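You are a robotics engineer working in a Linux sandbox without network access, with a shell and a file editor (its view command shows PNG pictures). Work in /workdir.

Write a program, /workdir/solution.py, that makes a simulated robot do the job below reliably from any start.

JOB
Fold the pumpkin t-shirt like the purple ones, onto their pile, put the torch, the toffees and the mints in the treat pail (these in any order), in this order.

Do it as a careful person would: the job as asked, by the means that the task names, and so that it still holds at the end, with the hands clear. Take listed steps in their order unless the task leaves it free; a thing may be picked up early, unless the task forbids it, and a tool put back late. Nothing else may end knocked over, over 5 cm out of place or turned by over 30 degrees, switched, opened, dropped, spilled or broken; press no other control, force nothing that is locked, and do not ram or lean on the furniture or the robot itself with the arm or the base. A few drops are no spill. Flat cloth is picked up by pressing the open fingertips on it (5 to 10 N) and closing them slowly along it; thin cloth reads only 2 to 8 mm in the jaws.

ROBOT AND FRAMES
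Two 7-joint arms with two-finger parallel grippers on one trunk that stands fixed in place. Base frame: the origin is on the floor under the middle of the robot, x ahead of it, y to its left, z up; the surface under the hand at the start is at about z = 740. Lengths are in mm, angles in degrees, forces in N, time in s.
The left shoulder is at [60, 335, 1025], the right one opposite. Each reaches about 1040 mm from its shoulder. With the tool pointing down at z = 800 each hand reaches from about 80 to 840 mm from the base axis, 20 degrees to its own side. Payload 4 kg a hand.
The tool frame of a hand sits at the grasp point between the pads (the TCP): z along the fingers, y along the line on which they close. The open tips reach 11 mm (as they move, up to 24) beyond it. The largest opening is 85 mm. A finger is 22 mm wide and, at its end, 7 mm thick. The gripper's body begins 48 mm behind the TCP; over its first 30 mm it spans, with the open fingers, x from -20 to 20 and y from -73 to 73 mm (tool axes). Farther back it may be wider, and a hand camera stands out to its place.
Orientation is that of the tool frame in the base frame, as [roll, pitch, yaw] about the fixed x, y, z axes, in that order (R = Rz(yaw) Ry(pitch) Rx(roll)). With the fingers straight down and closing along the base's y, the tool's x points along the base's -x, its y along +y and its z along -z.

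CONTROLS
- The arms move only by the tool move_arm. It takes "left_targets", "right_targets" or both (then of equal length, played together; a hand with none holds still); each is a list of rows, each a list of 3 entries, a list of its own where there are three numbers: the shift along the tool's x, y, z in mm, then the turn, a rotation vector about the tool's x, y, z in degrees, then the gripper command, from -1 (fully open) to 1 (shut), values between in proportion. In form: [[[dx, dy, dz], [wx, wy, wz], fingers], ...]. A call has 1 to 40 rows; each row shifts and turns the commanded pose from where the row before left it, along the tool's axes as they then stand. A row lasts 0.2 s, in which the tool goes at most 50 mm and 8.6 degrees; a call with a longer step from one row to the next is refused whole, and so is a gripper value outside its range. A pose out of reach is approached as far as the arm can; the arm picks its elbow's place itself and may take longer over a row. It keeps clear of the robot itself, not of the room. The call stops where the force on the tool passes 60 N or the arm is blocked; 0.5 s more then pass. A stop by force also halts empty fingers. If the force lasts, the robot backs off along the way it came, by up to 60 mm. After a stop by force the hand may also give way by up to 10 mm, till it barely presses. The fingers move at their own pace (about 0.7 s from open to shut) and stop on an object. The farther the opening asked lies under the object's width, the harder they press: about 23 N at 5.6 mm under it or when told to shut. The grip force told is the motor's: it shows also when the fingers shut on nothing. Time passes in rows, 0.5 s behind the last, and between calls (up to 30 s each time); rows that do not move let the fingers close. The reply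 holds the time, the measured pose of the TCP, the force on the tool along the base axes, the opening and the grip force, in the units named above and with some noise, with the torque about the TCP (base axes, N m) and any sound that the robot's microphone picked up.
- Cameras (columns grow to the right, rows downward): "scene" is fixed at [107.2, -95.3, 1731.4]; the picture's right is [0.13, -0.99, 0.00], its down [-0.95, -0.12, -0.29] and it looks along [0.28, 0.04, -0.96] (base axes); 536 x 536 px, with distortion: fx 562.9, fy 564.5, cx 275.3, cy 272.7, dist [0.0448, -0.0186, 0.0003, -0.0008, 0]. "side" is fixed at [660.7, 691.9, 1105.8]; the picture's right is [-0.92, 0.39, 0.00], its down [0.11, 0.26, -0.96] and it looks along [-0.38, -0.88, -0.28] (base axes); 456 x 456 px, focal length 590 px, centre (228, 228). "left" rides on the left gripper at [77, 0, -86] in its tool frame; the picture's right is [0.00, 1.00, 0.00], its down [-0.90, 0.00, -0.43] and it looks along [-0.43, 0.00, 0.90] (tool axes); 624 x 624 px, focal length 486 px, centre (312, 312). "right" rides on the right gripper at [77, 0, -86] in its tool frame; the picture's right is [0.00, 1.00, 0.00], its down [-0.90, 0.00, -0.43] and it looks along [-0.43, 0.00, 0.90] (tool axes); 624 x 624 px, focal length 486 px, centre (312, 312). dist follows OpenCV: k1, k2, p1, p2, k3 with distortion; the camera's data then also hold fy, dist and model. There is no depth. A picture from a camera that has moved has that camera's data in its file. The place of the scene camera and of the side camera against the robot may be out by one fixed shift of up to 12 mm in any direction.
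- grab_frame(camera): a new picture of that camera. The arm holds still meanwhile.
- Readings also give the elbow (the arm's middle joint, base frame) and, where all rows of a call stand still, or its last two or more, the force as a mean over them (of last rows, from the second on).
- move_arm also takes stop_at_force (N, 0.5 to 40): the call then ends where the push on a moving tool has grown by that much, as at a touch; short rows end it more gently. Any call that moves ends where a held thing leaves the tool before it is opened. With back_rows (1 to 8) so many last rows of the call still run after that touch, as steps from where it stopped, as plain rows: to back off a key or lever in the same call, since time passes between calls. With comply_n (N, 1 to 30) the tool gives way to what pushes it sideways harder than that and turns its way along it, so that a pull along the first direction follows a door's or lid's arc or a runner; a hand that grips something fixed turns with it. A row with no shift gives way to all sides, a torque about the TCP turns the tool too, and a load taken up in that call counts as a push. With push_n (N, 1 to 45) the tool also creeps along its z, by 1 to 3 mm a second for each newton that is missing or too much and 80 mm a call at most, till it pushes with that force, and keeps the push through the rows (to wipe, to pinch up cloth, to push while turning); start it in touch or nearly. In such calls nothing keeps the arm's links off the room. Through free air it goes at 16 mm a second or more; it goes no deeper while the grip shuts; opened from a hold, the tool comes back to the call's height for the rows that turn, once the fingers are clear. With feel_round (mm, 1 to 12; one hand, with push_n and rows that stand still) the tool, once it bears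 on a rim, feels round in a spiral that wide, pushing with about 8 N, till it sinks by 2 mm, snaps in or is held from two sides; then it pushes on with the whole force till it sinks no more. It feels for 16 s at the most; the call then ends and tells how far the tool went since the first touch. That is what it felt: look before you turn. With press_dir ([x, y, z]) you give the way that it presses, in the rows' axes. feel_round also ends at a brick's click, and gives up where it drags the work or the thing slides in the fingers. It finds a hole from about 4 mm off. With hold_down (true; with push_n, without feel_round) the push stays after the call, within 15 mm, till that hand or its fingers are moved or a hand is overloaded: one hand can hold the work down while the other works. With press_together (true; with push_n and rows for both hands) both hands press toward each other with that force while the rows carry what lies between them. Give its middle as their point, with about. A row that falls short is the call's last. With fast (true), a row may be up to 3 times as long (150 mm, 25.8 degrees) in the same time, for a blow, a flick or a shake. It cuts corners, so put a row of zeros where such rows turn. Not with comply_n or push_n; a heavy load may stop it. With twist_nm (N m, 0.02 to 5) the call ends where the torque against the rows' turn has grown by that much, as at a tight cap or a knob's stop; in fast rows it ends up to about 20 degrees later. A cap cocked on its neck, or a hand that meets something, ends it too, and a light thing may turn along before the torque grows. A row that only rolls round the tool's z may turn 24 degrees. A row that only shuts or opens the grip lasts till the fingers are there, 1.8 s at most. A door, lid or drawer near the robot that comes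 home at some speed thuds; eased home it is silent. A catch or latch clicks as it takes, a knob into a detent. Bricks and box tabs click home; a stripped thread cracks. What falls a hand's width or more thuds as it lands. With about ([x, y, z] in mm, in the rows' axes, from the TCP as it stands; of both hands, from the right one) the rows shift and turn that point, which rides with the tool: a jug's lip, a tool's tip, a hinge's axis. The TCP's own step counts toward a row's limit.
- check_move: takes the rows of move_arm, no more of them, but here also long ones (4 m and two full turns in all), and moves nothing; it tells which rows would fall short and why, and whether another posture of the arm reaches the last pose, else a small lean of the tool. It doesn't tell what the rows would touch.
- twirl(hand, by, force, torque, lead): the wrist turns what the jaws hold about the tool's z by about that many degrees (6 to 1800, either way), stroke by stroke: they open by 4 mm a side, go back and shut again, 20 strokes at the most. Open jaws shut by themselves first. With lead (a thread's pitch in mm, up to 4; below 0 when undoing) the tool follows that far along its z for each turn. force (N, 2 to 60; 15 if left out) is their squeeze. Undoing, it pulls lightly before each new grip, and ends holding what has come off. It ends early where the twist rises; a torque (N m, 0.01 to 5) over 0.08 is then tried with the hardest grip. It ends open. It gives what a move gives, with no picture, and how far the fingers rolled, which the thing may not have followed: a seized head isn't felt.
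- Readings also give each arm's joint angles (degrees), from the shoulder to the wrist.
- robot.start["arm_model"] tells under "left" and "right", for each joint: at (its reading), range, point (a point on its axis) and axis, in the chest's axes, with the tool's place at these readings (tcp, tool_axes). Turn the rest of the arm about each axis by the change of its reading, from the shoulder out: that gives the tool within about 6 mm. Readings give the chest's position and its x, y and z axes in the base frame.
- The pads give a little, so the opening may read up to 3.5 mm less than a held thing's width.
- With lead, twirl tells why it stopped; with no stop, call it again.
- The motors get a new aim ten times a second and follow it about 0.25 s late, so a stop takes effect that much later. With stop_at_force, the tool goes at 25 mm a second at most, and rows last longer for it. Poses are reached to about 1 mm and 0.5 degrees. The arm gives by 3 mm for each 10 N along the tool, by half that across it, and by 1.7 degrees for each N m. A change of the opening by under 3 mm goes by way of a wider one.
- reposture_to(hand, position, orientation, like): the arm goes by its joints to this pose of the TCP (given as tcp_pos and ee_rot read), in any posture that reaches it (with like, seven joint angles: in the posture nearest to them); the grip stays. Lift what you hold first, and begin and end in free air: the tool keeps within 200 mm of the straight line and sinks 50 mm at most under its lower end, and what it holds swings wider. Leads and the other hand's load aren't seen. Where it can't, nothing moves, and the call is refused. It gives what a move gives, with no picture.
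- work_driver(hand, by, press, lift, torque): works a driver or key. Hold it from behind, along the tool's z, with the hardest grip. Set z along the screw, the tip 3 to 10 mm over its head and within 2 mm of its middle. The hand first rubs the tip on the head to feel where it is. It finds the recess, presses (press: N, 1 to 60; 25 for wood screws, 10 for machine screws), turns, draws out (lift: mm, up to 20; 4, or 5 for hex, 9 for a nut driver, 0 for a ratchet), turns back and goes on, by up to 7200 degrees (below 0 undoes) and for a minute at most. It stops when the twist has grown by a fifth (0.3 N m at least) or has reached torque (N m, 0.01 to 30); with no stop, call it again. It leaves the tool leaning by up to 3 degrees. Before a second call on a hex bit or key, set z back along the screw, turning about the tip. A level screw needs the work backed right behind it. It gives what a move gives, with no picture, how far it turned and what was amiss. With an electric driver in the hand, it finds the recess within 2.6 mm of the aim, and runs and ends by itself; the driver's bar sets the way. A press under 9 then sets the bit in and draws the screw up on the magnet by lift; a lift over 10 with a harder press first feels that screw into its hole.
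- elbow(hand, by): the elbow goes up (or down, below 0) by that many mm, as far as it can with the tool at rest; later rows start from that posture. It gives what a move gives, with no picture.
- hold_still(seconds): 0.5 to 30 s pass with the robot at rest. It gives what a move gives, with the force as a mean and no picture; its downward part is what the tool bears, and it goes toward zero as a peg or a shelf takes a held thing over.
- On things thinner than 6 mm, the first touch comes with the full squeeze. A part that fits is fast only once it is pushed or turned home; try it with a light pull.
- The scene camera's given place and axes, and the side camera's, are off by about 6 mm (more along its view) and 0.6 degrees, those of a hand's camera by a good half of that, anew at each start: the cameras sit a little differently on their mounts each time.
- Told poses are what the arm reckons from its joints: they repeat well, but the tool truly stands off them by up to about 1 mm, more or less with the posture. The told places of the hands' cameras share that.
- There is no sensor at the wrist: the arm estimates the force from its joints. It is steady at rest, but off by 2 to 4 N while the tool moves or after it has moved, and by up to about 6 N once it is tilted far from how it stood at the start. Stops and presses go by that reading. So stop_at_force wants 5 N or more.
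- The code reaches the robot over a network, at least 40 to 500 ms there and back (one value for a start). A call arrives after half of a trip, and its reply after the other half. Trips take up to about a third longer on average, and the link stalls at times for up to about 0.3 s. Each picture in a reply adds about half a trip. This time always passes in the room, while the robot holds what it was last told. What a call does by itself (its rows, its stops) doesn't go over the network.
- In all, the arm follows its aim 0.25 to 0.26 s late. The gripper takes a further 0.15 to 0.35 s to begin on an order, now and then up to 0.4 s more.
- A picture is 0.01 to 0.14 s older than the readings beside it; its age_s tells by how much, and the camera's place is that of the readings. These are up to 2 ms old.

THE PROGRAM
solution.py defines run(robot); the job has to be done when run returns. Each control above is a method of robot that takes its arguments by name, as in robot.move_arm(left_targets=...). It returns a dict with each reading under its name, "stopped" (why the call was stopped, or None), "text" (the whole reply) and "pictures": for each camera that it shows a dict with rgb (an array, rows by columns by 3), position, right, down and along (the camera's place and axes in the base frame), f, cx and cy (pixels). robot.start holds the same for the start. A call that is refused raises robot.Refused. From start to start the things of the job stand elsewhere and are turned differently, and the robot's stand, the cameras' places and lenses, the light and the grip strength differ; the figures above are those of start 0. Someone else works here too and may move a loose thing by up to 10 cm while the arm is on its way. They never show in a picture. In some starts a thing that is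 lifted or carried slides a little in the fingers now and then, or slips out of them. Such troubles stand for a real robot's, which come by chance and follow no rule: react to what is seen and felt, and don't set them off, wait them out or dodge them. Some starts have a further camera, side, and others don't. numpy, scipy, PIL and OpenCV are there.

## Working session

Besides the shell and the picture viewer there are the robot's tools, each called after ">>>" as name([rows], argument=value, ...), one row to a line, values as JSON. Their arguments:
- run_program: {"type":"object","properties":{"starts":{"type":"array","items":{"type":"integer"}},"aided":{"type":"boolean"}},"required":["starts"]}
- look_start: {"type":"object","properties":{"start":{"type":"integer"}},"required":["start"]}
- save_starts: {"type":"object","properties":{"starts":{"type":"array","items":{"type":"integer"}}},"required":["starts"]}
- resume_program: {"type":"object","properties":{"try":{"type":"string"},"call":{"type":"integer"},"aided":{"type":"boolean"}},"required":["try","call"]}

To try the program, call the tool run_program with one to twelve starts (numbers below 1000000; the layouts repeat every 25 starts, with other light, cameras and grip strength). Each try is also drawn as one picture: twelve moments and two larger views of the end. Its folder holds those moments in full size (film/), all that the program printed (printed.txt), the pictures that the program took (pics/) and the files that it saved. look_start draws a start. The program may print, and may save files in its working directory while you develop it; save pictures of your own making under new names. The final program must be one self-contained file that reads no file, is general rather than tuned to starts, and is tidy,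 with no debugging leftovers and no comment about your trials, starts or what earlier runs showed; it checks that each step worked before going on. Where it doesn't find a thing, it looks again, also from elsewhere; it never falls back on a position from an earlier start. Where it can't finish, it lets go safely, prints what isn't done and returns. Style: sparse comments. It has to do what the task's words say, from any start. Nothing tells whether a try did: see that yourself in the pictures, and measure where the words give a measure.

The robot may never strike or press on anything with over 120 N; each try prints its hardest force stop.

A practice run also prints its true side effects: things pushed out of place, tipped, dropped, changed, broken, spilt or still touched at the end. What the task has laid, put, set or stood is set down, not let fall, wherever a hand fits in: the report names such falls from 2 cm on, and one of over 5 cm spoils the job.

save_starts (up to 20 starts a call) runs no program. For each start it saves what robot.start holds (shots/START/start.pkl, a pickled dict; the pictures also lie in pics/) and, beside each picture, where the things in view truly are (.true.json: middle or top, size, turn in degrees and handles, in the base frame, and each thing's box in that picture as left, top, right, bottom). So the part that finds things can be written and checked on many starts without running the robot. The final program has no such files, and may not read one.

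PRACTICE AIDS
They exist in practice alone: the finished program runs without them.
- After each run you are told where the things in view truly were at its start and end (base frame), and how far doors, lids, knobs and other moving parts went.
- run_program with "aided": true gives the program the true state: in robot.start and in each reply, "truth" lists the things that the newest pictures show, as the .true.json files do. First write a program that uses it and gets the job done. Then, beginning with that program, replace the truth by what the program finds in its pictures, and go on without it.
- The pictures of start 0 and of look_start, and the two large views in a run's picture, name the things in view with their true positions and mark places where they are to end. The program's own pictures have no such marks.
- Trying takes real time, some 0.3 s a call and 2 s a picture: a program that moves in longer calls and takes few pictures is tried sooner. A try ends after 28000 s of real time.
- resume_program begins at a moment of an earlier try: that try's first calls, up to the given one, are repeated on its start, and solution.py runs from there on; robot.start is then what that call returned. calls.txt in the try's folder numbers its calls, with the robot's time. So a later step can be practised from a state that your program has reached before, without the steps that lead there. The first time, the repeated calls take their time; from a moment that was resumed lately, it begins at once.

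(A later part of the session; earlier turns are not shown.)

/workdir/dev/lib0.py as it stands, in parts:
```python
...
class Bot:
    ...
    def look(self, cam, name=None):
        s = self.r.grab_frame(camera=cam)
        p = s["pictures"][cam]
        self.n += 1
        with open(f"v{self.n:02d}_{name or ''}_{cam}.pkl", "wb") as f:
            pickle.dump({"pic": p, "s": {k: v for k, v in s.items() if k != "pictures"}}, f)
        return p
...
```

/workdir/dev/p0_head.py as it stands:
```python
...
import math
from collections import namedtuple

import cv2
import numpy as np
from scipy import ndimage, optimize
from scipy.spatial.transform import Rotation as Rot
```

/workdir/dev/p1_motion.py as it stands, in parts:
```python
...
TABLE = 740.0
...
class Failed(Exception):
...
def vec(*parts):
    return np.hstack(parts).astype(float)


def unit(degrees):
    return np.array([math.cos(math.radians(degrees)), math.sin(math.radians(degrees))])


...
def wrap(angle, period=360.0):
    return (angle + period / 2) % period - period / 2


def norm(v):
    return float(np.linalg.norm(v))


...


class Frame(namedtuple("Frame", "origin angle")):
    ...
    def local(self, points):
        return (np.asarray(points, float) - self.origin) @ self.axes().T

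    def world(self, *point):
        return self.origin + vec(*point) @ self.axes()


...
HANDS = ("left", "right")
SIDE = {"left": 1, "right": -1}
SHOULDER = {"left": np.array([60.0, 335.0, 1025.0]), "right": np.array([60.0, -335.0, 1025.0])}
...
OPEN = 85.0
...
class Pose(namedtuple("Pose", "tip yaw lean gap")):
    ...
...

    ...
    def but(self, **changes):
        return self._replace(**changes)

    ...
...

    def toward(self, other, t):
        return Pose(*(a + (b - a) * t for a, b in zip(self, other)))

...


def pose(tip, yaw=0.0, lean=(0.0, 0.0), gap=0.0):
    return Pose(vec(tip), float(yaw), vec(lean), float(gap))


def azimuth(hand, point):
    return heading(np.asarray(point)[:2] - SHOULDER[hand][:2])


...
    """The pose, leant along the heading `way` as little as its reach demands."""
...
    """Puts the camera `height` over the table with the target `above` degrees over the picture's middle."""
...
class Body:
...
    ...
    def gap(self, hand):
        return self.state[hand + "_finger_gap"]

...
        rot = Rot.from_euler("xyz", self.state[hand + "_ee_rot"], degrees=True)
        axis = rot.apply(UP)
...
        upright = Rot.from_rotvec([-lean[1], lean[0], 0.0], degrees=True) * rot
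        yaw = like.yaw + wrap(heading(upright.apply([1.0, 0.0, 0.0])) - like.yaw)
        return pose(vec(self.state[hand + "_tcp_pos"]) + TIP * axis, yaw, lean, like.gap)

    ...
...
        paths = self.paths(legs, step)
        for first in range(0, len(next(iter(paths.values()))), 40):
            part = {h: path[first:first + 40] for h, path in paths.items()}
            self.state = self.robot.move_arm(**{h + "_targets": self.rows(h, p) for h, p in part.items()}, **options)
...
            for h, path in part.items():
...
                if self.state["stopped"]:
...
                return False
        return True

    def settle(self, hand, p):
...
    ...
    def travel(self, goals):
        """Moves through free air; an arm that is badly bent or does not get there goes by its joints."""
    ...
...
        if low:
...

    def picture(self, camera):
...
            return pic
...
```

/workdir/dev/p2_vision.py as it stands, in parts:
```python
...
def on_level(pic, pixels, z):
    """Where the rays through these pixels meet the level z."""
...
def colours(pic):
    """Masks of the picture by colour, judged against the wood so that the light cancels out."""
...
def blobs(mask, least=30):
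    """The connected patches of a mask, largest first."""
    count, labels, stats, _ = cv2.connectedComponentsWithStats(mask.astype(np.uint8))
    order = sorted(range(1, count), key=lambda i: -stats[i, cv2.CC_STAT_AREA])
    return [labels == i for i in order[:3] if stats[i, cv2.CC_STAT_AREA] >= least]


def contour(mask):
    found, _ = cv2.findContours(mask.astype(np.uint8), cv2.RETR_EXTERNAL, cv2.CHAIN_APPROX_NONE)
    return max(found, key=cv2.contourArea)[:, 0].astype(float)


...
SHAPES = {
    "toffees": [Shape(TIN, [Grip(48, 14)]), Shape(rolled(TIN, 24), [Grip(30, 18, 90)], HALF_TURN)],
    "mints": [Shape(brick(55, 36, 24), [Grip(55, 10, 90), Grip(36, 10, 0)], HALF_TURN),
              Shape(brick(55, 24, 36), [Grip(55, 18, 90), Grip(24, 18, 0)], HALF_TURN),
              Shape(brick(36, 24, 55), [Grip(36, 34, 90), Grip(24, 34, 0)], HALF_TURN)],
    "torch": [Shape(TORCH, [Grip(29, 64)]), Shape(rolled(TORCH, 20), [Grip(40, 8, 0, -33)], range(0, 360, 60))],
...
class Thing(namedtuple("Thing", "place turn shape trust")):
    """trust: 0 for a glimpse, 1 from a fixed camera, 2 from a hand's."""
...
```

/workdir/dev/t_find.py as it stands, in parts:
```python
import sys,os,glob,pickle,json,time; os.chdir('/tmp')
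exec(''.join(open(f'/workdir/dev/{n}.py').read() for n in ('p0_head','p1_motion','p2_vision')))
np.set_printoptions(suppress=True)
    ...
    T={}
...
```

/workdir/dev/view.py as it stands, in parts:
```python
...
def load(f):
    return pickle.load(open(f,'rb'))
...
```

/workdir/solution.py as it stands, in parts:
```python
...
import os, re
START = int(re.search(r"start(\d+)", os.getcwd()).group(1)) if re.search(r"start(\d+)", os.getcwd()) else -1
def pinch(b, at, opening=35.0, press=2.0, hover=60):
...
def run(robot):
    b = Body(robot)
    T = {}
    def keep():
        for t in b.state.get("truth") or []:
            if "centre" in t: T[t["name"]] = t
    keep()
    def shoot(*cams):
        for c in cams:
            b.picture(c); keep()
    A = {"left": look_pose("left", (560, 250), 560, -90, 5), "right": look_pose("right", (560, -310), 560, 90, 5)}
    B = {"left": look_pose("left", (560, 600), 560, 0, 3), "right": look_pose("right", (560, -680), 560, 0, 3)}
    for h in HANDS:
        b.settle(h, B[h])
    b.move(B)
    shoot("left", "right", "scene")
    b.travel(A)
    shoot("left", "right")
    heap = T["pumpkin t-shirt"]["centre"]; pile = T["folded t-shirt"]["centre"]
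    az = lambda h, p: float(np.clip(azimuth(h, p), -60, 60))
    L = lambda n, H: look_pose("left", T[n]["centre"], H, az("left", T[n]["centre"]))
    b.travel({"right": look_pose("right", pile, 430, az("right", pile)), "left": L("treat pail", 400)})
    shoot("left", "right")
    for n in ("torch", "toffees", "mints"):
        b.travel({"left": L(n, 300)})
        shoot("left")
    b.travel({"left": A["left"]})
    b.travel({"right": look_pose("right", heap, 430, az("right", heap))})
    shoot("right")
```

```bash
cd /workdir; cat > dev/p3_room.py <<'EOF'
# ---------------------------------------------------------------- treats and pail

TREATS = ("toffees", "mints", "torch")
# Where each treat stands in the pail: its direction, taken from the arm's, and its distance from the middle.
SLOTS = {"toffees": (60.0, 32.0), "mints": (-60.0, 29.0), "torch": (180.0, 35.0)}
PAIL_FLOOR, PAIL_RIM = 4.0, 100.0
WORK_HALF_WIDTH = 285.0
OVERHEAD = TABLE + 170.0


class Room:
    """Knows where the things stand, and moves the rigid ones."""

    def __init__(self, body):
        self.body = body
        self.things = {}
        self.heap = self.table = self.pail_home = None
        self.rests = {h: look_pose(h, (580, SIDE[h] * 640), 560, 0, 3) for h in HANDS}

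    def notice(self, pic):
        for name in SHAPES:
            seen, known = find(pic, name), self.things.get(name)
            if seen and (not known or seen.trust >= max(known.trust, 1)):
                self.things[name] = seen
        return pic

    def survey(self):
        body, pics = self.body, []
        self.things = {}
        body.rise(HANDS, OVERHEAD + 60)
        inward = {h: look_pose(h, (560, SIDE[h] * 270), 560, -SIDE[h] * 90, 5) for h in HANDS}
        for hand in HANDS:
            body.settle(hand, inward[hand])
        for views in (inward, self.rests):
            body.travel(views)
            pics += [self.notice(body.picture(hand)) for hand in HANDS]
        wood = [on_level(pic, contour(patch), TABLE) for pic in pics for patch in blobs(colours(pic)["wood"], 40000)[:1]]
        if not wood:
            raise Failed("the table is not in view")
        self.table = cv2.convexHull(np.vstack(wood).astype(np.float32))
        pics.append(self.notice(body.picture("scene")))
        heaps = [on_level(pic, contour(patch), TABLE + 30) for pic in pics for patch in blobs(colours(pic)["shirt"], 1500)[:1]]
        if heaps:
            widest = max(heaps, key=lambda outline: cv2.contourArea(outline.astype(np.float32)))
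            self.heap = (widest.min(0) + widest.max(0)) / 2

    def on_table(self, point):
        """How far the point lies inside the table's edge."""
        return cv2.pointPolygonTest(self.table, (float(point[0]), float(point[1])), True)

    def use(self, hand):
        """Takes the other hand out of the way."""
        for other in HANDS:
            if other != hand and self.body.aim[other].distance(self.rests[other]) > 20:
                self.body.rise([other], OVERHEAD)
                self.body.travel({other: self.rests[other]})

    def hand_for(self, point):
        return "left" if norm(point - SHOULDER["left"][:2]) < max(745.0, norm(point - SHOULDER["right"][:2])) else "right"

    def locate(self, name, hand=None, yaw=None):
        """Looks closely at the thing, from another side or all over the table if it must."""
        height = {"pile": 440.0, "pail": 380.0}.get(name, 300.0)
        for turn, higher in ((0, 0), (0, 0), (50, 120), (0, 0), (-50, 60), (0, 0)):
            if name not in self.things:
                self.survey()
                continue
            place = self.things[name].place
            eye = hand or self.hand_for(place)
            self.use(eye)
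            self.body.rise([eye], OVERHEAD)
            view = azimuth(eye, place) if yaw is None else yaw
            self.body.travel({eye: look_pose(eye, place, height + higher, view + turn)})
            pic = self.body.picture(eye)
            seen = find(self.notice(pic), name)
            if seen:
                self.things[name] = seen
                if seen.trust and norm(seen.place - place) < 70:
                    return seen
            elif higher:
                del self.things[name]
        raise Failed(f"the {name} cannot be found")

    def obstacles(self, *besides):
        found = [(t.place, t.radius, t.height) for n, t in self.things.items() if n not in besides]
        return found + ([(self.heap, 100.0, 110.0)] if self.heap is not None else [])

    def crowding(self, p, *besides):
        """A cost that grows as fingers, knuckles, wrist or camera come near other things."""
        parts = [(0, 0, p.gap / 2 + 4, 12), (45, 0, p.gap / 2 + 16, 20), (80, 0, 50, 22), (115, 0, 0, 48), (110, 77, 0, 22)]
        room, rot = 15.0, p.rot()
        for (back, x, y, size), side in itertools.product(parts, (1, -1)):
            part = p.tip + rot.apply([x, side * y, -back])
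            for place, radius, height in self.obstacles(*besides):
                if part[2] - 0.6 * size < TABLE + height:
                    room = min(room, norm(part[:2] - place) - radius - size)
        return 4.0 * (15.0 - room)

    def passing_height(self, start, end, width, *besides):
        """How high a thing must be lifted to get past all others."""
        return max([12.0] + [height + 20.0 for place, radius, height in self.obstacles(*besides)
                             if off_segment(place, start, end) < radius + max(width, 85.0 if height > 60 else 45.0)])

    def grasps(self, name, hand, leans):
        thing = self.things[name]
        for rank, grip in enumerate(thing.shape.grips):
            spot = thing.place + grip.along * unit(thing.turn)
            way = azimuth(hand, spot)
            turns = range(-105, 106, 15) if grip.yaw is None else [wrap(thing.turn + grip.yaw + k - way) for k in (0, 180)]
            for turn, lean in itertools.product(turns, leans):
                p = pose(vec(spot, TABLE + grip.z), way + turn, unit(way + turn) * lean, min(grip.width + 28.0, OPEN))
                if reaches(hand, p) and reaches(hand, p.moved(0, 0, 60)):
                    yield 25 * rank + 0.1 * abs(turn) + 0.5 * abs(lean) + self.crowding(p, name), grip, p, lean

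    def plan_carry(self, name, hand, goal, yaws, leans, floor, *besides):
        """The best pair of poses for taking a treat and for setting it down the same way up."""
        thing, plans = self.things[name], []
        for cost, grip, take, lean in sorted(self.grasps(name, hand, leans), key=lambda g: g[0])[:40]:
            for yaw in yaws:
                offset = Frame(goal, yaw).world(Frame(thing.place, take.yaw).local(take.tip[:2]))
                put = pose(vec(offset, take.tip[2] + floor), yaw, unit(yaw) * lean, grip.width + 10.0)
                if reaches(hand, put) and reaches(hand, put.moved(0, 0, 60)):
                    plans.append((cost + 0.1 * abs(yaw - take.yaw) + self.crowding(put, name, *besides), grip, take, put))
        return min(plans, key=lambda plan: plan[0])[1:] if plans else None

    def still_there(self, name, hand, p):
        """Brings the open hand over its grasp and takes a last look."""
        thing = self.things[name]
        self.body.travel({hand: within_reach(hand, p.but(tip=vec(p.tip[:2], max(OVERHEAD, p.tip[2] + 110)), gap=OPEN))})
        seen = find(self.body.picture(hand), name)
        moved = not seen or norm(seen.place - thing.place) > (8.0 if seen.trust else 0.8 * thing.radius + 12.0)
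        if moved and seen:
            self.things[name] = seen
        return not moved

    def take(self, name, hand, grip, p):
        body = self.body
        if not self.still_there(name, hand, p):
            return False
        body.move({hand: p.opened(p.gap).moved(0, 0, self.things[name].height - grip.z + 14)})
        if body.move({hand: p.opened(p.gap)}, stop_at_force=12.0):
            body.move({hand: p.opened(grip.width).but(gap=0.0), "rows": 5})
            if abs(body.gap(hand) - grip.width) < 7.0:
                return True
        self.let_go(hand, p.gap)
        return False

    def let_go(self, hand, gap):
        here = self.body.aim[hand].but(gap=gap)
        self.body.move({hand: here, "rows": 4}, {hand: here.but(tip=here.tip - 30 * here.axis())})
        self.body.rise([hand], OVERHEAD)

    def set_down(self, hand, p):
        """Lowers the held thing until it stands."""
        for _ in range(2):
            self.body.move({hand: p.but(gap=0.0).moved(0, 0, -2)}, stop_at_force=7.0)
            if self.body.aim[hand].tip[2] < p.tip[2] + 10:
                break
        self.let_go(hand, p.gap)

    def bring(self, hand, width, *poses):
        """Carries the held treat through these poses; says whether it is still in the fingers."""
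        self.body.move(*({hand: within_reach(hand, p.but(gap=0.0))} for p in poses), step=40.0)
        if abs(self.body.gap(hand) - width) < 9.0:
            return True
        self.let_go(hand, OPEN)
        return False

    def shift_treat(self, name, goal):
        for _ in range(4):
            start = self.locate(name).place
            hand = self.hand_for(start)
            yaws = azimuth(hand, goal) + np.arange(-105, 106, 15)
            plan = self.plan_carry(name, hand, goal, yaws, (0, -12, 12, 24, 34), 0.0)
            if not plan:
                break
            grip, take, put = plan
            self.use(hand)
            lift = self.passing_height(start, goal, 0.0, name) + 0.4 * norm(take.lean)
            if self.take(name, hand, grip, take) and self.bring(hand, grip.width, take.moved(0, 0, lift), put.moved(0, 0, lift),
                                                                put.moved(0, 0, 12)):
                self.set_down(hand, put)
                self.things[name] = self.things[name]._replace(place=goal)
                return
        raise Failed(f"the {name} cannot be moved aside")

    def shift_pail(self, goal):
        """Carries the pail by its rim, just clear of the table and without turning it."""
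        body, hand = self.body, "left"
        for _ in range(5):
            start = self.locate("pail", hand).place
            if norm(start - goal) < 15:
                return
            way, plans = azimuth(hand, (start + goal) / 2), []
            for turn, side, lean in itertools.product(range(-90, 91, 15), (1, -1), (0, 10, 20, 30, 40)):
                out = unit(way + turn + side * 90)
                ends = [pose(vec(at + 73 * out, TABLE + PAIL_RIM - 28), way + turn, unit(way + turn) * lean - 5.5 * out, 40.0)
                        for at in (start, goal)]
                if all(reaches(hand, ends[0].toward(ends[1], t).moved(0, 0, z)) for t in (0, 0.5, 1) for z in (0, 40)):
                    plans.append((0.1 * abs(turn) + lean + sum(self.crowding(p, "pail") for p in ends), *ends))
            if not plans:
                break
            _, take, put = min(plans, key=lambda plan: plan[0])
            if not self.still_there("pail", hand, take):
                continue
            body.move({hand: take.moved(0, 0, 45)})
            if body.move({hand: take}, stop_at_force=10.0):
                lift = self.passing_height(start, goal, 85.0, "pail", "pile") if self.heap is None else 12.0
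                shut = [p.but(gap=0.0).moved(0, 0, z) for p, z in ((take, lift), (put, lift), (put, 1.0))]
                body.move({hand: take.but(gap=0.0), "rows": 4})
                if body.move(*({hand: p, "rows": 2} for p in shut), step=25.0):
                    self.things["pail"] = self.things["pail"]._replace(place=goal)
            self.let_go(hand, take.gap)
        raise Failed("the pail cannot be moved")

    def free_spots(self, name, limit, taken):
        """Places for the thing to the left of `limit`, nearest first; `taken` lists strips to keep off."""
        thing = self.things[name]
        grid = np.mgrid[240:860:15, limit + thing.radius + 12:limit + 330:15].reshape(2, -1).T
        spots = [p for p in grid if 370 < norm(p - SHOULDER["left"][:2]) < 800 and self.on_table(p) > min(thing.radius + 15, 78)
                 and all(off_segment(p, a, b) > radius + thing.radius + 42 for a, b, radius in taken)]
        return sorted(spots, key=lambda p: norm(p - thing.place))

    def parking(self, middle):
        """Where to move what stands in the way of folding at y = middle; None if there is no room."""
        limit = max(middle + WORK_HALF_WIDTH, -np.inf if self.heap is None else self.heap[1] + 230)
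        in_way = [n for n in TREATS + ("pail",) if self.things[n].place[1] - self.things[n].radius < limit]
        pail = self.things["pail"]
        for goal in self.free_spots("pail", limit, [])[:60:4] if "pail" in in_way else [pail.place]:
            moves = {}
            taken = [(pail.place, goal, pail.radius)] + [(self.things[n].place,) * 2 + (self.things[n].radius,) for n in TREATS]
            for name in TREATS:
                thing = self.things[name]
                if name in in_way or ("pail" in in_way and off_segment(thing.place, pail.place, goal) < 100 + thing.radius):
                    moves[name] = next(iter(self.free_spots(name, limit, taken)), None)
                    if moves[name] is None:
                        break
                    taken.append((moves[name], moves[name], thing.radius))
            else:
                return {**moves, "pail": goal} if "pail" in in_way else moves
        return None

    def work_area(self):
        """The place for the collar: as near the robot's middle as the pile and the need for room allow."""
        for name in SHAPES:
            if name not in self.things or not self.things[name].trust:
                self.locate(name, "right" if name == "pile" else None)
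        best, least = None, self.things["pile"].place[1] + 100 + WORK_HALF_WIDTH
        for middle in sorted(np.arange(max(least, -230.0), max(least + 40, 40.0), 25.0), key=abs):
            if best and abs(middle) > best[0]:
                break
            moves = self.parking(middle)
            if moves is not None:
                cost = abs(middle) + 20 * len(moves) + 60 * ("pail" in moves)
                best = min(best or (cost, middle), (cost, middle))
        if not best:
            raise Failed("there is no room to fold the shirt")
        front = next(x for x in range(150, 600, 2) if self.on_table((x, best[1])) > 0)
        return vec(max(front + 25.0, 345.0), best[1])

    def make_room(self, middle):
        for _ in range(3):
            moves = self.parking(middle)
            if not moves:
                return
            for name, goal in moves.items():
                if name != "pail":
                    self.shift_treat(name, goal)
                    continue
                if self.pail_home is None:
                    self.pail_home = self.locate("pail", "left").place
                self.shift_pail(goal)

    def in_pail(self, name, hand):
        """Looks into the pail, and says whether the treat is in it."""
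        self.things.pop(name, None)
        pail = self.locate("pail", hand)
        return name in self.things and norm(self.things[name].place - pail.place) < 62

    def pail_below(self, hand, width, over):
        """Where the pail stands, seen past the held treat; None if it is not seen or the treat is lost."""
        for higher in (0, 120):
            if not self.bring(hand, width, over.moved(0, 0, higher)):
                return None
            seen = find(self.body.picture(hand), "pail")
            if seen and seen.trust:
                self.things["pail"] = seen
                return seen.place
        return None

    def put_in_pail(self, name):
        for _ in range(5):
            pail = self.things["pail"].place
            hand = self.hand_for(pail)
            turn, offset = SLOTS[name]
            way = azimuth(hand, pail) + turn
            thing = self.locate(name)
            if norm(thing.place - self.things["pail"].place) < 62:
                return
            if thing.height > 70:
                yaws, leans = azimuth(hand, pail) + np.arange(-60, 61, 30), (0, -12, 12, 22)
            else:
                way = way if name != "torch" else way - 180
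                yaws, leans = [way], (16, 22, 28)
                offset = offset if name != "torch" else 0.0
            plan = self.plan_carry(name, hand, pail + offset * unit(way), yaws, leans, PAIL_FLOOR, *SHAPES)
            if not plan:
                self.shift_treat(name, self.handy_spot(name, hand))
                continue
            grip, take, put = plan
            self.use(hand)
            if not self.take(name, hand, grip, take):
                continue
            clear = PAIL_RIM + 30 + 0.3 * norm(take.lean)
            over = put.moved(0, 0, clear + 25)
            share = max(0.0, 1 - 190 / norm(put.tip - take.tip))
            before = take.but(tip=take.toward(put, share).tip)
            lift = self.passing_height(take.tip[:2], before.tip[:2], 0.0, name) + 0.4 * norm(take.lean)
            if self.bring(hand, grip.width, take.moved(0, 0, lift), before.moved(0, 0, lift), before.moved(0, 0, clear)):
                now = self.pail_below(hand, grip.width, over)
                if now is not None:
                    put = put.moved(now - pail, 0)
                    if self.bring(hand, grip.width, put.moved(0, 0, clear), put.moved(0, 0, 42)):
                        self.set_down(hand, within_reach(hand, put))
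                elif self.body.aim[hand].gap == 0 and self.bring(hand, grip.width, take.moved(0, 0, clear), take.moved(0, 0, 12)):
                    self.set_down(hand, take)
            if self.in_pail(name, hand):
                return
            self.things.setdefault(name, thing)
        raise Failed(f"the {name} did not get into the pail")

    def handy_spot(self, name, hand):
        """A free place from which this hand can take the treat."""
        wish = SHOULDER[hand][:2] + 540 * unit(azimuth(hand, self.things[name].place))
        spots = [p for p in wish + np.mgrid[-200:201:20, -200:201:20].reshape(2, -1).T if self.on_table(p) > 60
                 and all(norm(p - place) > radius + 95 for place, radius, _ in self.obstacles(name))]
        return min(spots, key=lambda p: norm(p - wish), default=self.things[name].place)


EOF
cat > dev/dbg.py <<'EOF'
import time, pickle, os, re
_LOG = open("log.txt", "w")
def note(*a):
    print(*a, file=_LOG, flush=True)
np.set_printoptions(suppress=True, precision=1, linewidth=220)
START = int(re.search(r"start(\d+)", os.getcwd()).group(1)) if re.search(r"start(\d+)", os.getcwd()) else -1
_T0 = time.time(); _N = [0]
def _wrap_robot(robot):
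    class R:
        Refused = robot.Refused
        start = robot.start
        calls = 0
        def __getattr__(self, k):
            def call(**kw):
                R.calls += 1
                try:
                    r = getattr(robot, k)(**kw)
                except robot.Refused as e:
                    note("  REFUSED", k, str(e)[:200]); raise
                if k == "grab_frame": R.truth = r.get("truth")
                return r
            return call
    return R()
def _who():
    import sys
    f, names = sys._getframe(2), []
    while f and len(names) < 3:
        if f.f_code.co_name[0] not in "_<" and f.f_code.co_name != "run": names.append(f.f_code.co_name)
        f = f.f_back
    return "<".join(names)
def log(b, tag, hands):
    s = b.state
    out = []
    for h in hands:
        m = b.measured(h, b.aim[h])
        out.append(f"{h[0]}:{np.round(m.tip).astype(int).tolist()} y{m.yaw:.0f} l{np.round(m.lean).astype(int).tolist()} F{s[h+'_wrist_force']} g{s[h+'_finger_gap']} j{np.round(s[h+'_joint angles']).astype(int).tolist()}".replace(", ", ","))
    extra = [l for l in s["text"].split("\n") if "out of reach" in l or "stopped" in l or "sound" in l or "clear" in l or "meet" in l]
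    note(f"#{b.robot.calls} [{s['clock']:.1f} {time.time()-_T0:.0f}s] {tag}", *out, *["!! " + e[:200] for e in extra], "STOP " + str(s["stopped"])[:150] if s["stopped"] else "")
_init = Body.__init__
def _linit(self, robot): _init(self, _wrap_robot(robot))
Body.__init__ = _linit
_picture = Body.picture
def _saved(self, camera):
    p = _picture(self, camera)
    _N[0] += 1
    with open(f"v{_N[0]:03d}_{camera}.pkl", "wb") as f:
        pickle.dump({"pic": p, "s": {"truth": self.robot.truth}, "who": _who()}, f)
    note(f"#{self.robot.calls} pic {_N[0]} {camera} {_who()}")
    return p
Body.picture = _saved
_move = Body.move
def _logged(self, *a, **k):
    r = _move(self, *a, **k)
    log(self, _who() + ("" if r else " SHORT"), [h for h in HANDS if any(h in leg for leg in a)])
    return r
Body.move = _logged
_settle = Body.settle
def _lsettle(self, hand, p):
    _settle(self, hand, p)
    log(self, "settle<" + _who(), [hand])
Body.settle = _lsettle
_find = find
def find(pic, name):
    t = _find(pic, name)
    if t and _who().startswith(("locate", "still", "pail_below")): note("   find", name, t.place, round(t.turn), [s is t.shape for s in SHAPES[name]].index(True), t.trust)
    return t

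EOF
cat > dev/e12.py <<'EOF'
def run(robot):
    body = Body(robot)
    room = Room(body)
    room.survey()
    note({n: (t.place, t.trust) for n, t in room.things.items()}, room.heap)
    area = room.work_area()
    note("area", area, room.parking(area[1]))
    room.make_room(area[1])
    room.use("right"); room.use("left")
    body.picture("scene")
    if room.pail_home is not None:
        room.shift_pail(room.pail_home)
    for name in TREATS:
        room.put_in_pail(name)
    room.use("right"); room.use("left")
EOF
cat > dev/mk.sh <<'EOF'
cd /workdir; cat dev/p0_head.py dev/p1_motion.py dev/p2_vision.py dev/p3_room.py $(ls dev/p4_shirt.py 2>/dev/null) dev/dbg.py dev/$1.py > solution.py; python3 -m py_compile solution.py; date
EOF
sh dev/mk.sh e12
cat > dev/t_plan.py <<'EOF'
import sys,os,glob,pickle,json,time; os.chdir('/tmp'); sys.path.insert(0,'/workdir/dev')
exec(''.join(open(f'/workdir/dev/{n}.py').read() for n in ('p0_head','p1_motion','p2_vision','p3_room')))
np.set_printoptions(suppress=True, linewidth=200, precision=0)
PILE={0:(505,-684),1:(555,-585),2:(655,-635),3:(555,-235),4:(655,-535),5:(655,-835),6:(555,-335),7:(505,-584),8:(455,-435),9:(605,-585),10:(455,-635),11:(455,-735),20:(505,-435)}
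for lay in range(25):
    T={}
    for j in glob.glob(f'/workdir/shots/{lay}/pics/*.true.json'):
        for t in json.load(open(j))['things']:
            if 'centre' in t and t['centre'][2]>750.5: T[t['name']]=t
    if 'treat pail' not in T or any(n not in T for n in TREATS): print(lay,'incomplete'); continue
    heap=vec(T['pumpkin t-shirt']['centre'][:2])
    pile=vec(T['folded t-shirt']['centre'][:2]) if 'folded t-shirt' in T else vec(PILE.get(lay,heap+(0,-390)))
    r=Room(None); r.heap=heap
    r.things={n.split()[-1]:Thing(vec(T[n]['centre'][:2]),T[n]['yaw'],SHAPES[n.split()[-1]][0],2) for n in TREATS+('treat pail',)}
    r.things['pile']=Thing(pile,0,SHAPES['pile'][0],2)
    f,l=pile[0]-240,pile[1]+1085
    r.table=np.array([(f,l),(f,l-1530),(f+700,l-1530),(f+700,l)],np.float32)
    t0=time.time()
    try:
        a=r.work_area(); m=r.parking(a[1])
    except Failed as e: print(lay,e); continue
    print(lay,pile,a,{k:(r.things[k].place,v) for k,v in m.items()}.__repr__().replace('array','').replace('.',''),f'{time.time()-t0:.1f}s')
    for n,g in m.items():
        if n!='pail':
            h=r.hand_for(r.things[n].place); p=r.plan_carry(n,h,g,azimuth(h,g)+np.arange(-105,106,15),(0,-12,12,24,34),0.)
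            if not p: print('   no carry',n,h)
            elif max(r.crowding(p[1],n),r.crowding(p[2],n))>50: print('   crowded',n,r.crowding(p[1],n),r.crowding(p[2],n))
            r.things[n]=r.things[n]._replace(place=g)
    r.heap=None
    for n in TREATS:
        pail=r.things['pail'].place; h=r.hand_for(pail); way=azimuth(h,pail)+SLOTS[n][0]
        yaws,leans=(azimuth(h,pail)+np.arange(-60,61,30),(0,-12,12,22)) if n=='torch' else ([way],(16,22,28))
        p=r.plan_carry(n,h,pail+SLOTS[n][1]*unit(way),yaws,leans,4,*SHAPES)
        if not p: print('   no put',n,h)
        elif r.crowding(p[1],n)>50 or p[0].width==36: print('   put crowded',n,r.crowding(p[1],n),p[0].width)
EOF
python3 dev/t_plan.py
```

```text
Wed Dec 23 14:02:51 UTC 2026
0 [ 505. -684.] [345. -55.] {'toffees': (([498, 200]), ([705, 266])), 'mints': (([336,  12]), ([810, 275])), 'torch': (([402, 203]), ([690, 352])), 'pail': (([551, -10]), ([555, 317]))} 0.5s
1 [ 555. -585.] [345.   0.] {'toffees': (([424,  -3]), ([510, 321])), 'mints': (([440, 135]), ([435, 390])), 'torch': (([417, 285]), ([540, 407])), 'pail': (([701, 123]), ([705, 372]))} 0.7s
2 [ 655. -635.] [441.  -5.] {'toffees': (([543, 297]), ([465, 346])), 'mints': (([639, 216]), ([570, 400])), 'torch': (([572,  39]), ([855, 402])), 'pail': (([716,  56]), ([720, 367]))} 0.4s
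3 [ 555. -235.] [345. 150.] {'mints': (([516, 381]), ([465, 480])), 'torch': (([495, 284]), ([555, 512])), 'pail': (([700, 426]), ([705, 522]))} 0.3s
4 [ 655. -535.] [441.   0.] {'toffees': (([606, 313]), ([510, 351])), 'mints': (([464, 253]), ([465, 450])), 'torch': (([504, 169]), ([555, 482])), 'pail': (([663, 135]), ([660, 372]))} 0.9s
5 [ 655. -835.] [ 441. -205.] {'toffees': (([541,  82]), ([465, 131])), 'mints': (([ 504, -146]), ([540, 200])), 'torch': (([ 489, -286]), ([840, 172])), 'pail': (([ 694, -152]), ([690, 167]))} 0.2s
   no carry torch right
   no put torch right
6 [ 555. -335.] [345.  50.] {'toffees': (([520, 297]), ([540, 386]))} 0.1s
7 [ 505. -584.] [345.   1.] {'toffees': (([431, 145]), ([435, 322])), 'mints': (([520,  10]), ([480, 421])), 'torch': (([328, 178]), ([780, 318])), 'pail': (([628, 197]), ([630, 373]))} 0.9s
8 [ 455. -435.] [345.   0.] {'mints': (([354, 158]), ([420, 435])), 'torch': (([258, 202]), ([390, 527])), 'pail': (([575, 238]), ([570, 372]))} 0.8s
9 [ 605. -585.] [391.   0.] {'toffees': (([471, 284]), ([510, 366])), 'mints': (([474, -47]), ([435, 435])), 'torch': (([438, 146]), ([540, 452])), 'pail': (([689, 166]), ([690, 372]))} 0.7s
10 [ 455. -635.] [345.  -5.] {'toffees': (([335, 144]), ([435, 316])), 'mints': (([431,  10]), ([750, 325])), 'torch': (([430,  91]), ([450, 402])), 'pail': (([594,  55]), ([600, 367]))} 0.7s
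11 [ 455. -735.] [ 345. -105.] {'toffees': (([521,  -9]), ([585, 216])), 'mints': (([280, -99]), ([690, 225])), 'torch': (([362,  15]), ([570, 302])), 'pail': (([ 441, -157]), ([435, 267]))} 0.9s
12 [ 525. -491.] [ 345. -106.] {'toffees': (([478, 109]), ([495, 335]))} 0.8s
13 [ 490. -502.] [345.   8.] {'toffees': (([530, 187]), ([540, 344])), 'mints': (([479, 263]), ([480, 443])), 'pail': (([687, 107]), ([690, 380]))} 0.6s
14 [ 518. -660.] [345. -30.] {'toffees': (([477,  26]), ([480, 291])), 'mints': (([385, 116]), ([795, 300])), 'torch': (([435, -54]), ([435, 377])), 'pail': (([636,  90]), ([630, 342]))} 0.7s
15 [ 447. -552.] [345.   8.] {'toffees': (([259, 266]), ([435, 359])), 'mints': (([405, 182]), ([420, 458])), 'torch': (([426, 267]), ([735, 325])), 'pail': (([590, 123]), ([585, 380]))} 0.7s
16 [ 609. -329.] [395.  56.] {'torch': (([466, 293]), ([525, 373])), 'pail': (([679, 364]), ([675, 428]))} 0.2s
17 [ 483. -706.] [345. -80.] {'toffees': (([ 328, -103]), ([660, 241])), 'mints': (([294, 229]), ([720, 325])), 'torch': (([334, 109]), ([765, 237])), 'pail': (([516, 137]), ([510, 292]))} 0.7s
18 incomplete
19 [ 481. -639.] [345.  -5.] {'toffees': (([401, -13]), ([720, 316])), 'mints': (([504, 219]), ([795, 385])), 'torch': (([398, 120]), ([435, 402])), 'pail': (([563,  83]), ([570, 367]))} 0.8s
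20 [ 505. -435.] [345. -50.] {'toffees': (([376, 207]), ([405, 481]))} 0.5s
21 [ 745. -640.] [531. -30.] {'toffees': (([480, -45]), ([780, 291])), 'mints': (([506, 105]), ([765, 390])), 'torch': (([633, 242]), ([855, 347])), 'pail': (([676,  71]), ([615, 342]))} 0.8s
22 [ 549. -586.] [345.  -1.] {'toffees': (([421, -10]), ([435, 320])), 'mints': (([502, 222]), ([540, 329])), 'torch': (([510, -10]), ([480, 406])), 'pail': (([716,  82]), ([720, 371]))} 0.9s
23 [ 503. -485.] [345.   0.] {'toffees': (([369, -11]), ([405, 471])), 'mints': (([298,  40]), ([510, 480])), 'pail': (([619, 184]), ([615, 372]))} 0.8s
   put crowded mints 0.0 36
24 [ 534. -522.] [345. -12.] {'toffees': (([284,  20]), ([435, 309])), 'mints': (([338, 227]), ([435, 408])), 'torch': (([376, 107]), ([405, 500])), 'pail': (([580, 106]), ([585, 360]))} 1.4s
   put crowded mints 0.0 36
```

```bash
cd /workdir/dev; ls; cat mk.sh; cat p0_head.py; cat p1_motion.py
```

```text
dbg.py
dry.py
e1.py
e10.py
e11.py
e12.py
e2.py
e3.py
e4.py
e5.py
e6.py
e7.py
e8.py
e9.py
ecommon.py
glog.py
lib0.py
mk.sh
mont.py
old_p1.py
ortho.py
p0_head.py
p1_motion.py
p2_vision.py
p3_room.py
rows.py
sheet.py
t_cal.py
t_col.py
t_find.py
t_fit.py
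t_plan.py
t_sh.py
view.py
cd /workdir; cat dev/p0_head.py dev/p1_motion.py dev/p2_vision.py dev/p3_room.py $(ls dev/p4_shirt.py 2>/dev/null) dev/dbg.py dev/$1.py > solution.py; python3 -m py_compile solution.py; date
"""Folds the pumpkin t-shirt onto the pile of purple ones, then puts the treats in the pail."""
import itertools
import math
from collections import namedtuple

import cv2
import numpy as np
from scipy import ndimage, optimize
from scipy.spatial.transform import Rotation as Rot

# ---------------------------------------------------------------- geometry

TABLE = 740.0
UP = np.array([0.0, 0.0, 1.0])


class Failed(Exception):
    pass


def vec(*parts):
    return np.hstack(parts).astype(float)


def unit(degrees):
    return np.array([math.cos(math.radians(degrees)), math.sin(math.radians(degrees))])


def heading(v):
    return math.degrees(math.atan2(v[1], v[0]))


def wrap(angle, period=360.0):
    return (angle + period / 2) % period - period / 2


def norm(v):
    return float(np.linalg.norm(v))


def furthest(points, angle):
    if not len(points):
        raise Failed("the shirt does not lie as expected")
    return points[np.argmax(points @ unit(angle))]


def off_segment(point, a, b):
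    t = np.clip((point - a) @ (b - a) / max((b - a) @ (b - a), 1e-9), 0, 1)
    return norm(a + t * (b - a) - point)


class Frame(namedtuple("Frame", "origin angle")):
    def axes(self):
        return np.array([unit(self.angle), unit(self.angle + 90)])

    def local(self, points):
        return (np.asarray(points, float) - self.origin) @ self.axes().T

    def world(self, *point):
        return self.origin + vec(*point) @ self.axes()


# ---------------------------------------------------------------- arms

HANDS = ("left", "right")
SIDE = {"left": 1, "right": -1}
SHOULDER = {"left": np.array([60.0, 335.0, 1025.0]), "right": np.array([60.0, -335.0, 1025.0])}
UPPER_ARM, FOREARM, WRIST, TIP = 421.0, 314.0, 310.0, 24.0
CAMERA, CAMERA_TILT = np.array([77.0, 0.0, -86.0]), 25.5
OPEN = 85.0


def tip_reach(gap):
    """How far the fingertips stand beyond the TCP at this opening."""
    return math.sqrt(56.7 ** 2 - (gap / 2 - 5.5) ** 2) - 32.0


class Pose(namedtuple("Pose", "tip yaw lean gap")):
    """Place of the shut fingertips, heading of the camera side, lean of the fingers, opening."""

    def rot(self):
        tilt = Rot.from_rotvec([self.lean[1], -self.lean[0], 0.0], degrees=True)
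        return tilt * Rot.from_euler("xz", [180.0, self.yaw], degrees=True)

    def axis(self):
        c, s = unit(norm(self.lean))
        return vec(s * unit(heading(self.lean)), -c)

    def tcp(self):
        return self.tip - TIP * self.axis()

    def but(self, **changes):
        return self._replace(**changes)

    def moved(self, *shift):
        return self._replace(tip=self.tip + vec(*shift))

    def opened(self, gap):
        """The same place for the fingertips at another opening."""
        return self._replace(tip=self.tip + (TIP - tip_reach(gap)) * self.axis(), gap=gap)

    def toward(self, other, t):
        return Pose(*(a + (b - a) * t for a, b in zip(self, other)))

    def distance(self, other):
        return norm(self.tip - other.tip) + abs(self.yaw - other.yaw) + norm(self.lean - other.lean)


def pose(tip, yaw=0.0, lean=(0.0, 0.0), gap=0.0):
    return Pose(vec(tip), float(yaw), vec(lean), float(gap))


def azimuth(hand, point):
    return heading(np.asarray(point)[:2] - SHOULDER[hand][:2])


def reaches(hand, p):
    """Whether the arm gets there with the elbow up and some room to its limits."""
    arm = p.tip - (TIP + WRIST) * p.axis() - SHOULDER[hand]
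    d = norm(arm)
    if not 268.0 < d < 712.0 or abs(p.yaw - azimuth(hand, p.tip)) > 155.0:
        return False
    along = arm / d
    above = UP - along * along[2]
    a = (UPPER_ARM ** 2 - FOREARM ** 2 + d * d) / (2 * d)
    elbow = along * a + above / norm(above) * math.sqrt(UPPER_ARM ** 2 - a * a)
    return (arm - elbow) @ p.axis() > FOREARM * math.cos(math.radians(107.0))


def within_reach(hand, p, way=None, most=76.0):
    """The pose, leant along the heading `way` as little as its reach demands."""
    way = unit(azimuth(hand, p.tip) if way is None else way)
    for extra in sorted(np.arange(-40.0, 76.0, 2.5), key=abs):
        leant = p.but(lean=p.lean + way * extra)
        if norm(leant.lean) <= most and reaches(hand, leant):
            return leant
    raise Failed(f"the {hand} hand cannot reach {np.round(p.tip)}")


def look_pose(hand, target, height, yaw=None, tilt=0.0, above=9.0):
    """Puts the camera `height` over the table with the target `above` degrees over the picture's middle."""
    ray = vec(math.sin(math.radians(above - CAMERA_TILT)), 0, math.cos(math.radians(above - CAMERA_TILT)))
    way = azimuth(hand, target)
    yaw = way if yaw is None else yaw
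    for extra in sorted(np.arange(-30.0, 50.0, 2.0), key=abs):
        p = pose((0, 0, 0), yaw, unit(yaw) * (CAMERA_TILT + tilt) + unit(way) * extra, OPEN)
        sight = p.rot().apply(ray)
        camera = vec(target[:2], TABLE) + sight * height / sight[2]
        p = p.but(tip=camera - p.tcp() - p.rot().apply(CAMERA))
        if reaches(hand, p):
            return p
    raise Failed(f"the {hand} hand cannot look at {np.round(target)}")


class Body:
    """The two arms, moved through absolute poses, and the cameras."""

    def __init__(self, robot):
        self.robot = robot
        self.state = robot.start
        self.tips = {hand: [] for hand in HANDS}
        self.aim = {}
        for hand in HANDS:
            yaw = azimuth(hand, self.state[hand + "_tcp_pos"]) - SIDE[hand] * self.state[hand + "_joint angles"][6]
            self.aim[hand] = self.measured(hand, pose((0, 0, 0), yaw, gap=min(self.gap(hand), OPEN)))

    def gap(self, hand):
        return self.state[hand + "_finger_gap"]

    def measured(self, hand, like):
        rot = Rot.from_euler("xyz", self.state[hand + "_ee_rot"], degrees=True)
        axis = rot.apply(UP)
        lean = unit(heading(axis)) * math.degrees(math.acos(np.clip(-axis[2], -1, 1)))
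        upright = Rot.from_rotvec([-lean[1], lean[0], 0.0], degrees=True) * rot
        yaw = like.yaw + wrap(heading(upright.apply([1.0, 0.0, 0.0])) - like.yaw)
        return pose(vec(self.state[hand + "_tcp_pos"]) + TIP * axis, yaw, lean, like.gap)

    def paths(self, legs, step):
        """Each leg maps hands to poses; "rows" gives its least duration."""
        now = {h: self.aim[h] for h in HANDS if any(h in leg for leg in legs)}
        paths = {h: [] for h in now}
        for leg in legs:
            rows = leg.get("rows", 1)
            for h, a in now.items():
                b = leg.get(h, a)
                turn = math.hypot(b.yaw - a.yaw, norm(b.lean - a.lean))
                turn = max(turn, math.degrees((a.rot().inv() * b.rot()).magnitude()))
                rows = max(rows, math.ceil(turn / 7.4), math.ceil(norm(b.tcp() - a.tcp()) / step))
            for h, a in now.items():
                now[h] = leg.get(h, a)
                paths[h] += [a.toward(now[h], k / rows) for k in range(1, rows + 1)]
        return paths

    def rows(self, hand, path):
        rows, a = [], self.aim[hand]
        for b in path:
            back = a.rot().inv()
            rows.append([back.apply(b.tcp() - a.tcp()).tolist(), (back * b.rot()).as_rotvec(degrees=True).tolist(),
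                         float(np.clip(1 - 2 * b.gap / OPEN, -1, 1))])
            a = b
        return rows

    def move(self, *legs, step=46.0, **options):
        """Returns whether the hands got to the end of their legs."""
        paths = self.paths(legs, step)
        for first in range(0, len(next(iter(paths.values()))), 40):
            part = {h: path[first:first + 40] for h, path in paths.items()}
            self.state = self.robot.move_arm(**{h + "_targets": self.rows(h, p) for h, p in part.items()}, **options)
            arrived = not self.state["stopped"]
            for h, path in part.items():
                actual = self.measured(h, path[-1])
                short = actual.distance(path[-1]) > 14.0
                if self.state["stopped"]:
                    actual = actual.but(gap=min(path, key=actual.distance).gap)
                exact = not (short or self.state["stopped"] or "out of reach" in self.state["text"])
                self.aim[h] = path[-1] if exact else actual
                arrived = arrived and not short
            if not arrived:
                return False
        return True

    def settle(self, hand, p):
        """Goes to the pose by the joints, with the elbow up and out."""
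        turn = -SIDE[hand] * azimuth(hand, p.tip)
        like = [turn - 45.0, 45.0, -55.0, 85.0, 30.0, 70.0, -turn - SIDE[hand] * p.yaw - 10.0]
        try:
            self.state = self.robot.reposture_to(hand=hand, position=p.tcp().tolist(), like=like,
                                                 orientation=p.rot().as_euler("xyz", degrees=True).tolist())
        except self.robot.Refused:
            return
        self.aim[hand] = self.measured(hand, p.but(gap=self.aim[hand].gap))

    def travel(self, goals):
        """Moves through free air; an arm that is badly bent or does not get there goes by its joints."""
        for hand, p in goals.items():
            q, now = self.state[hand + "_joint angles"], self.aim[hand]
            bent = q[1] < 4.0 or q[0] < -125.0 or q[2] > 0.0 or abs(q[4]) > 125.0
            if (bent or abs(now.yaw - p.yaw) > 185.0) and min(now.tip[2], p.tip[2]) > TABLE + 150:
                self.settle(hand, p)
        if not self.move(goals):
            for hand, p in goals.items():
                if self.aim[hand].distance(p) > 14.0:
                    self.rise([hand], TABLE + 230)
                    self.settle(hand, within_reach(hand, p.moved(0, 0, max(0.0, TABLE + 230 - p.tip[2]))))
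                    if not self.move({hand: p}):
                        raise Failed(f"the {hand} hand does not get to {np.round(p.tip)}")

    def rise(self, hands, z):
        low = {h: self.aim[h] for h in hands if self.aim[h].tip[2] < z - 2}
        if low:
            self.move({h: within_reach(h, p.but(tip=vec(p.tip[:2], z))) for h, p in low.items()})

    def picture(self, camera):
        pic = self.robot.grab_frame(camera=camera)["pictures"][camera]
        pic = {**pic, "hand": camera in HANDS}
        if camera not in HANDS:
            return pic
        if self.gap(camera) > OPEN - 1 and len(self.tips[camera]) < 7:
            self.tips[camera] += fingertips(pic)
        return remounted(pic, np.median(self.tips[camera], 0)) if self.tips[camera] else pic
```

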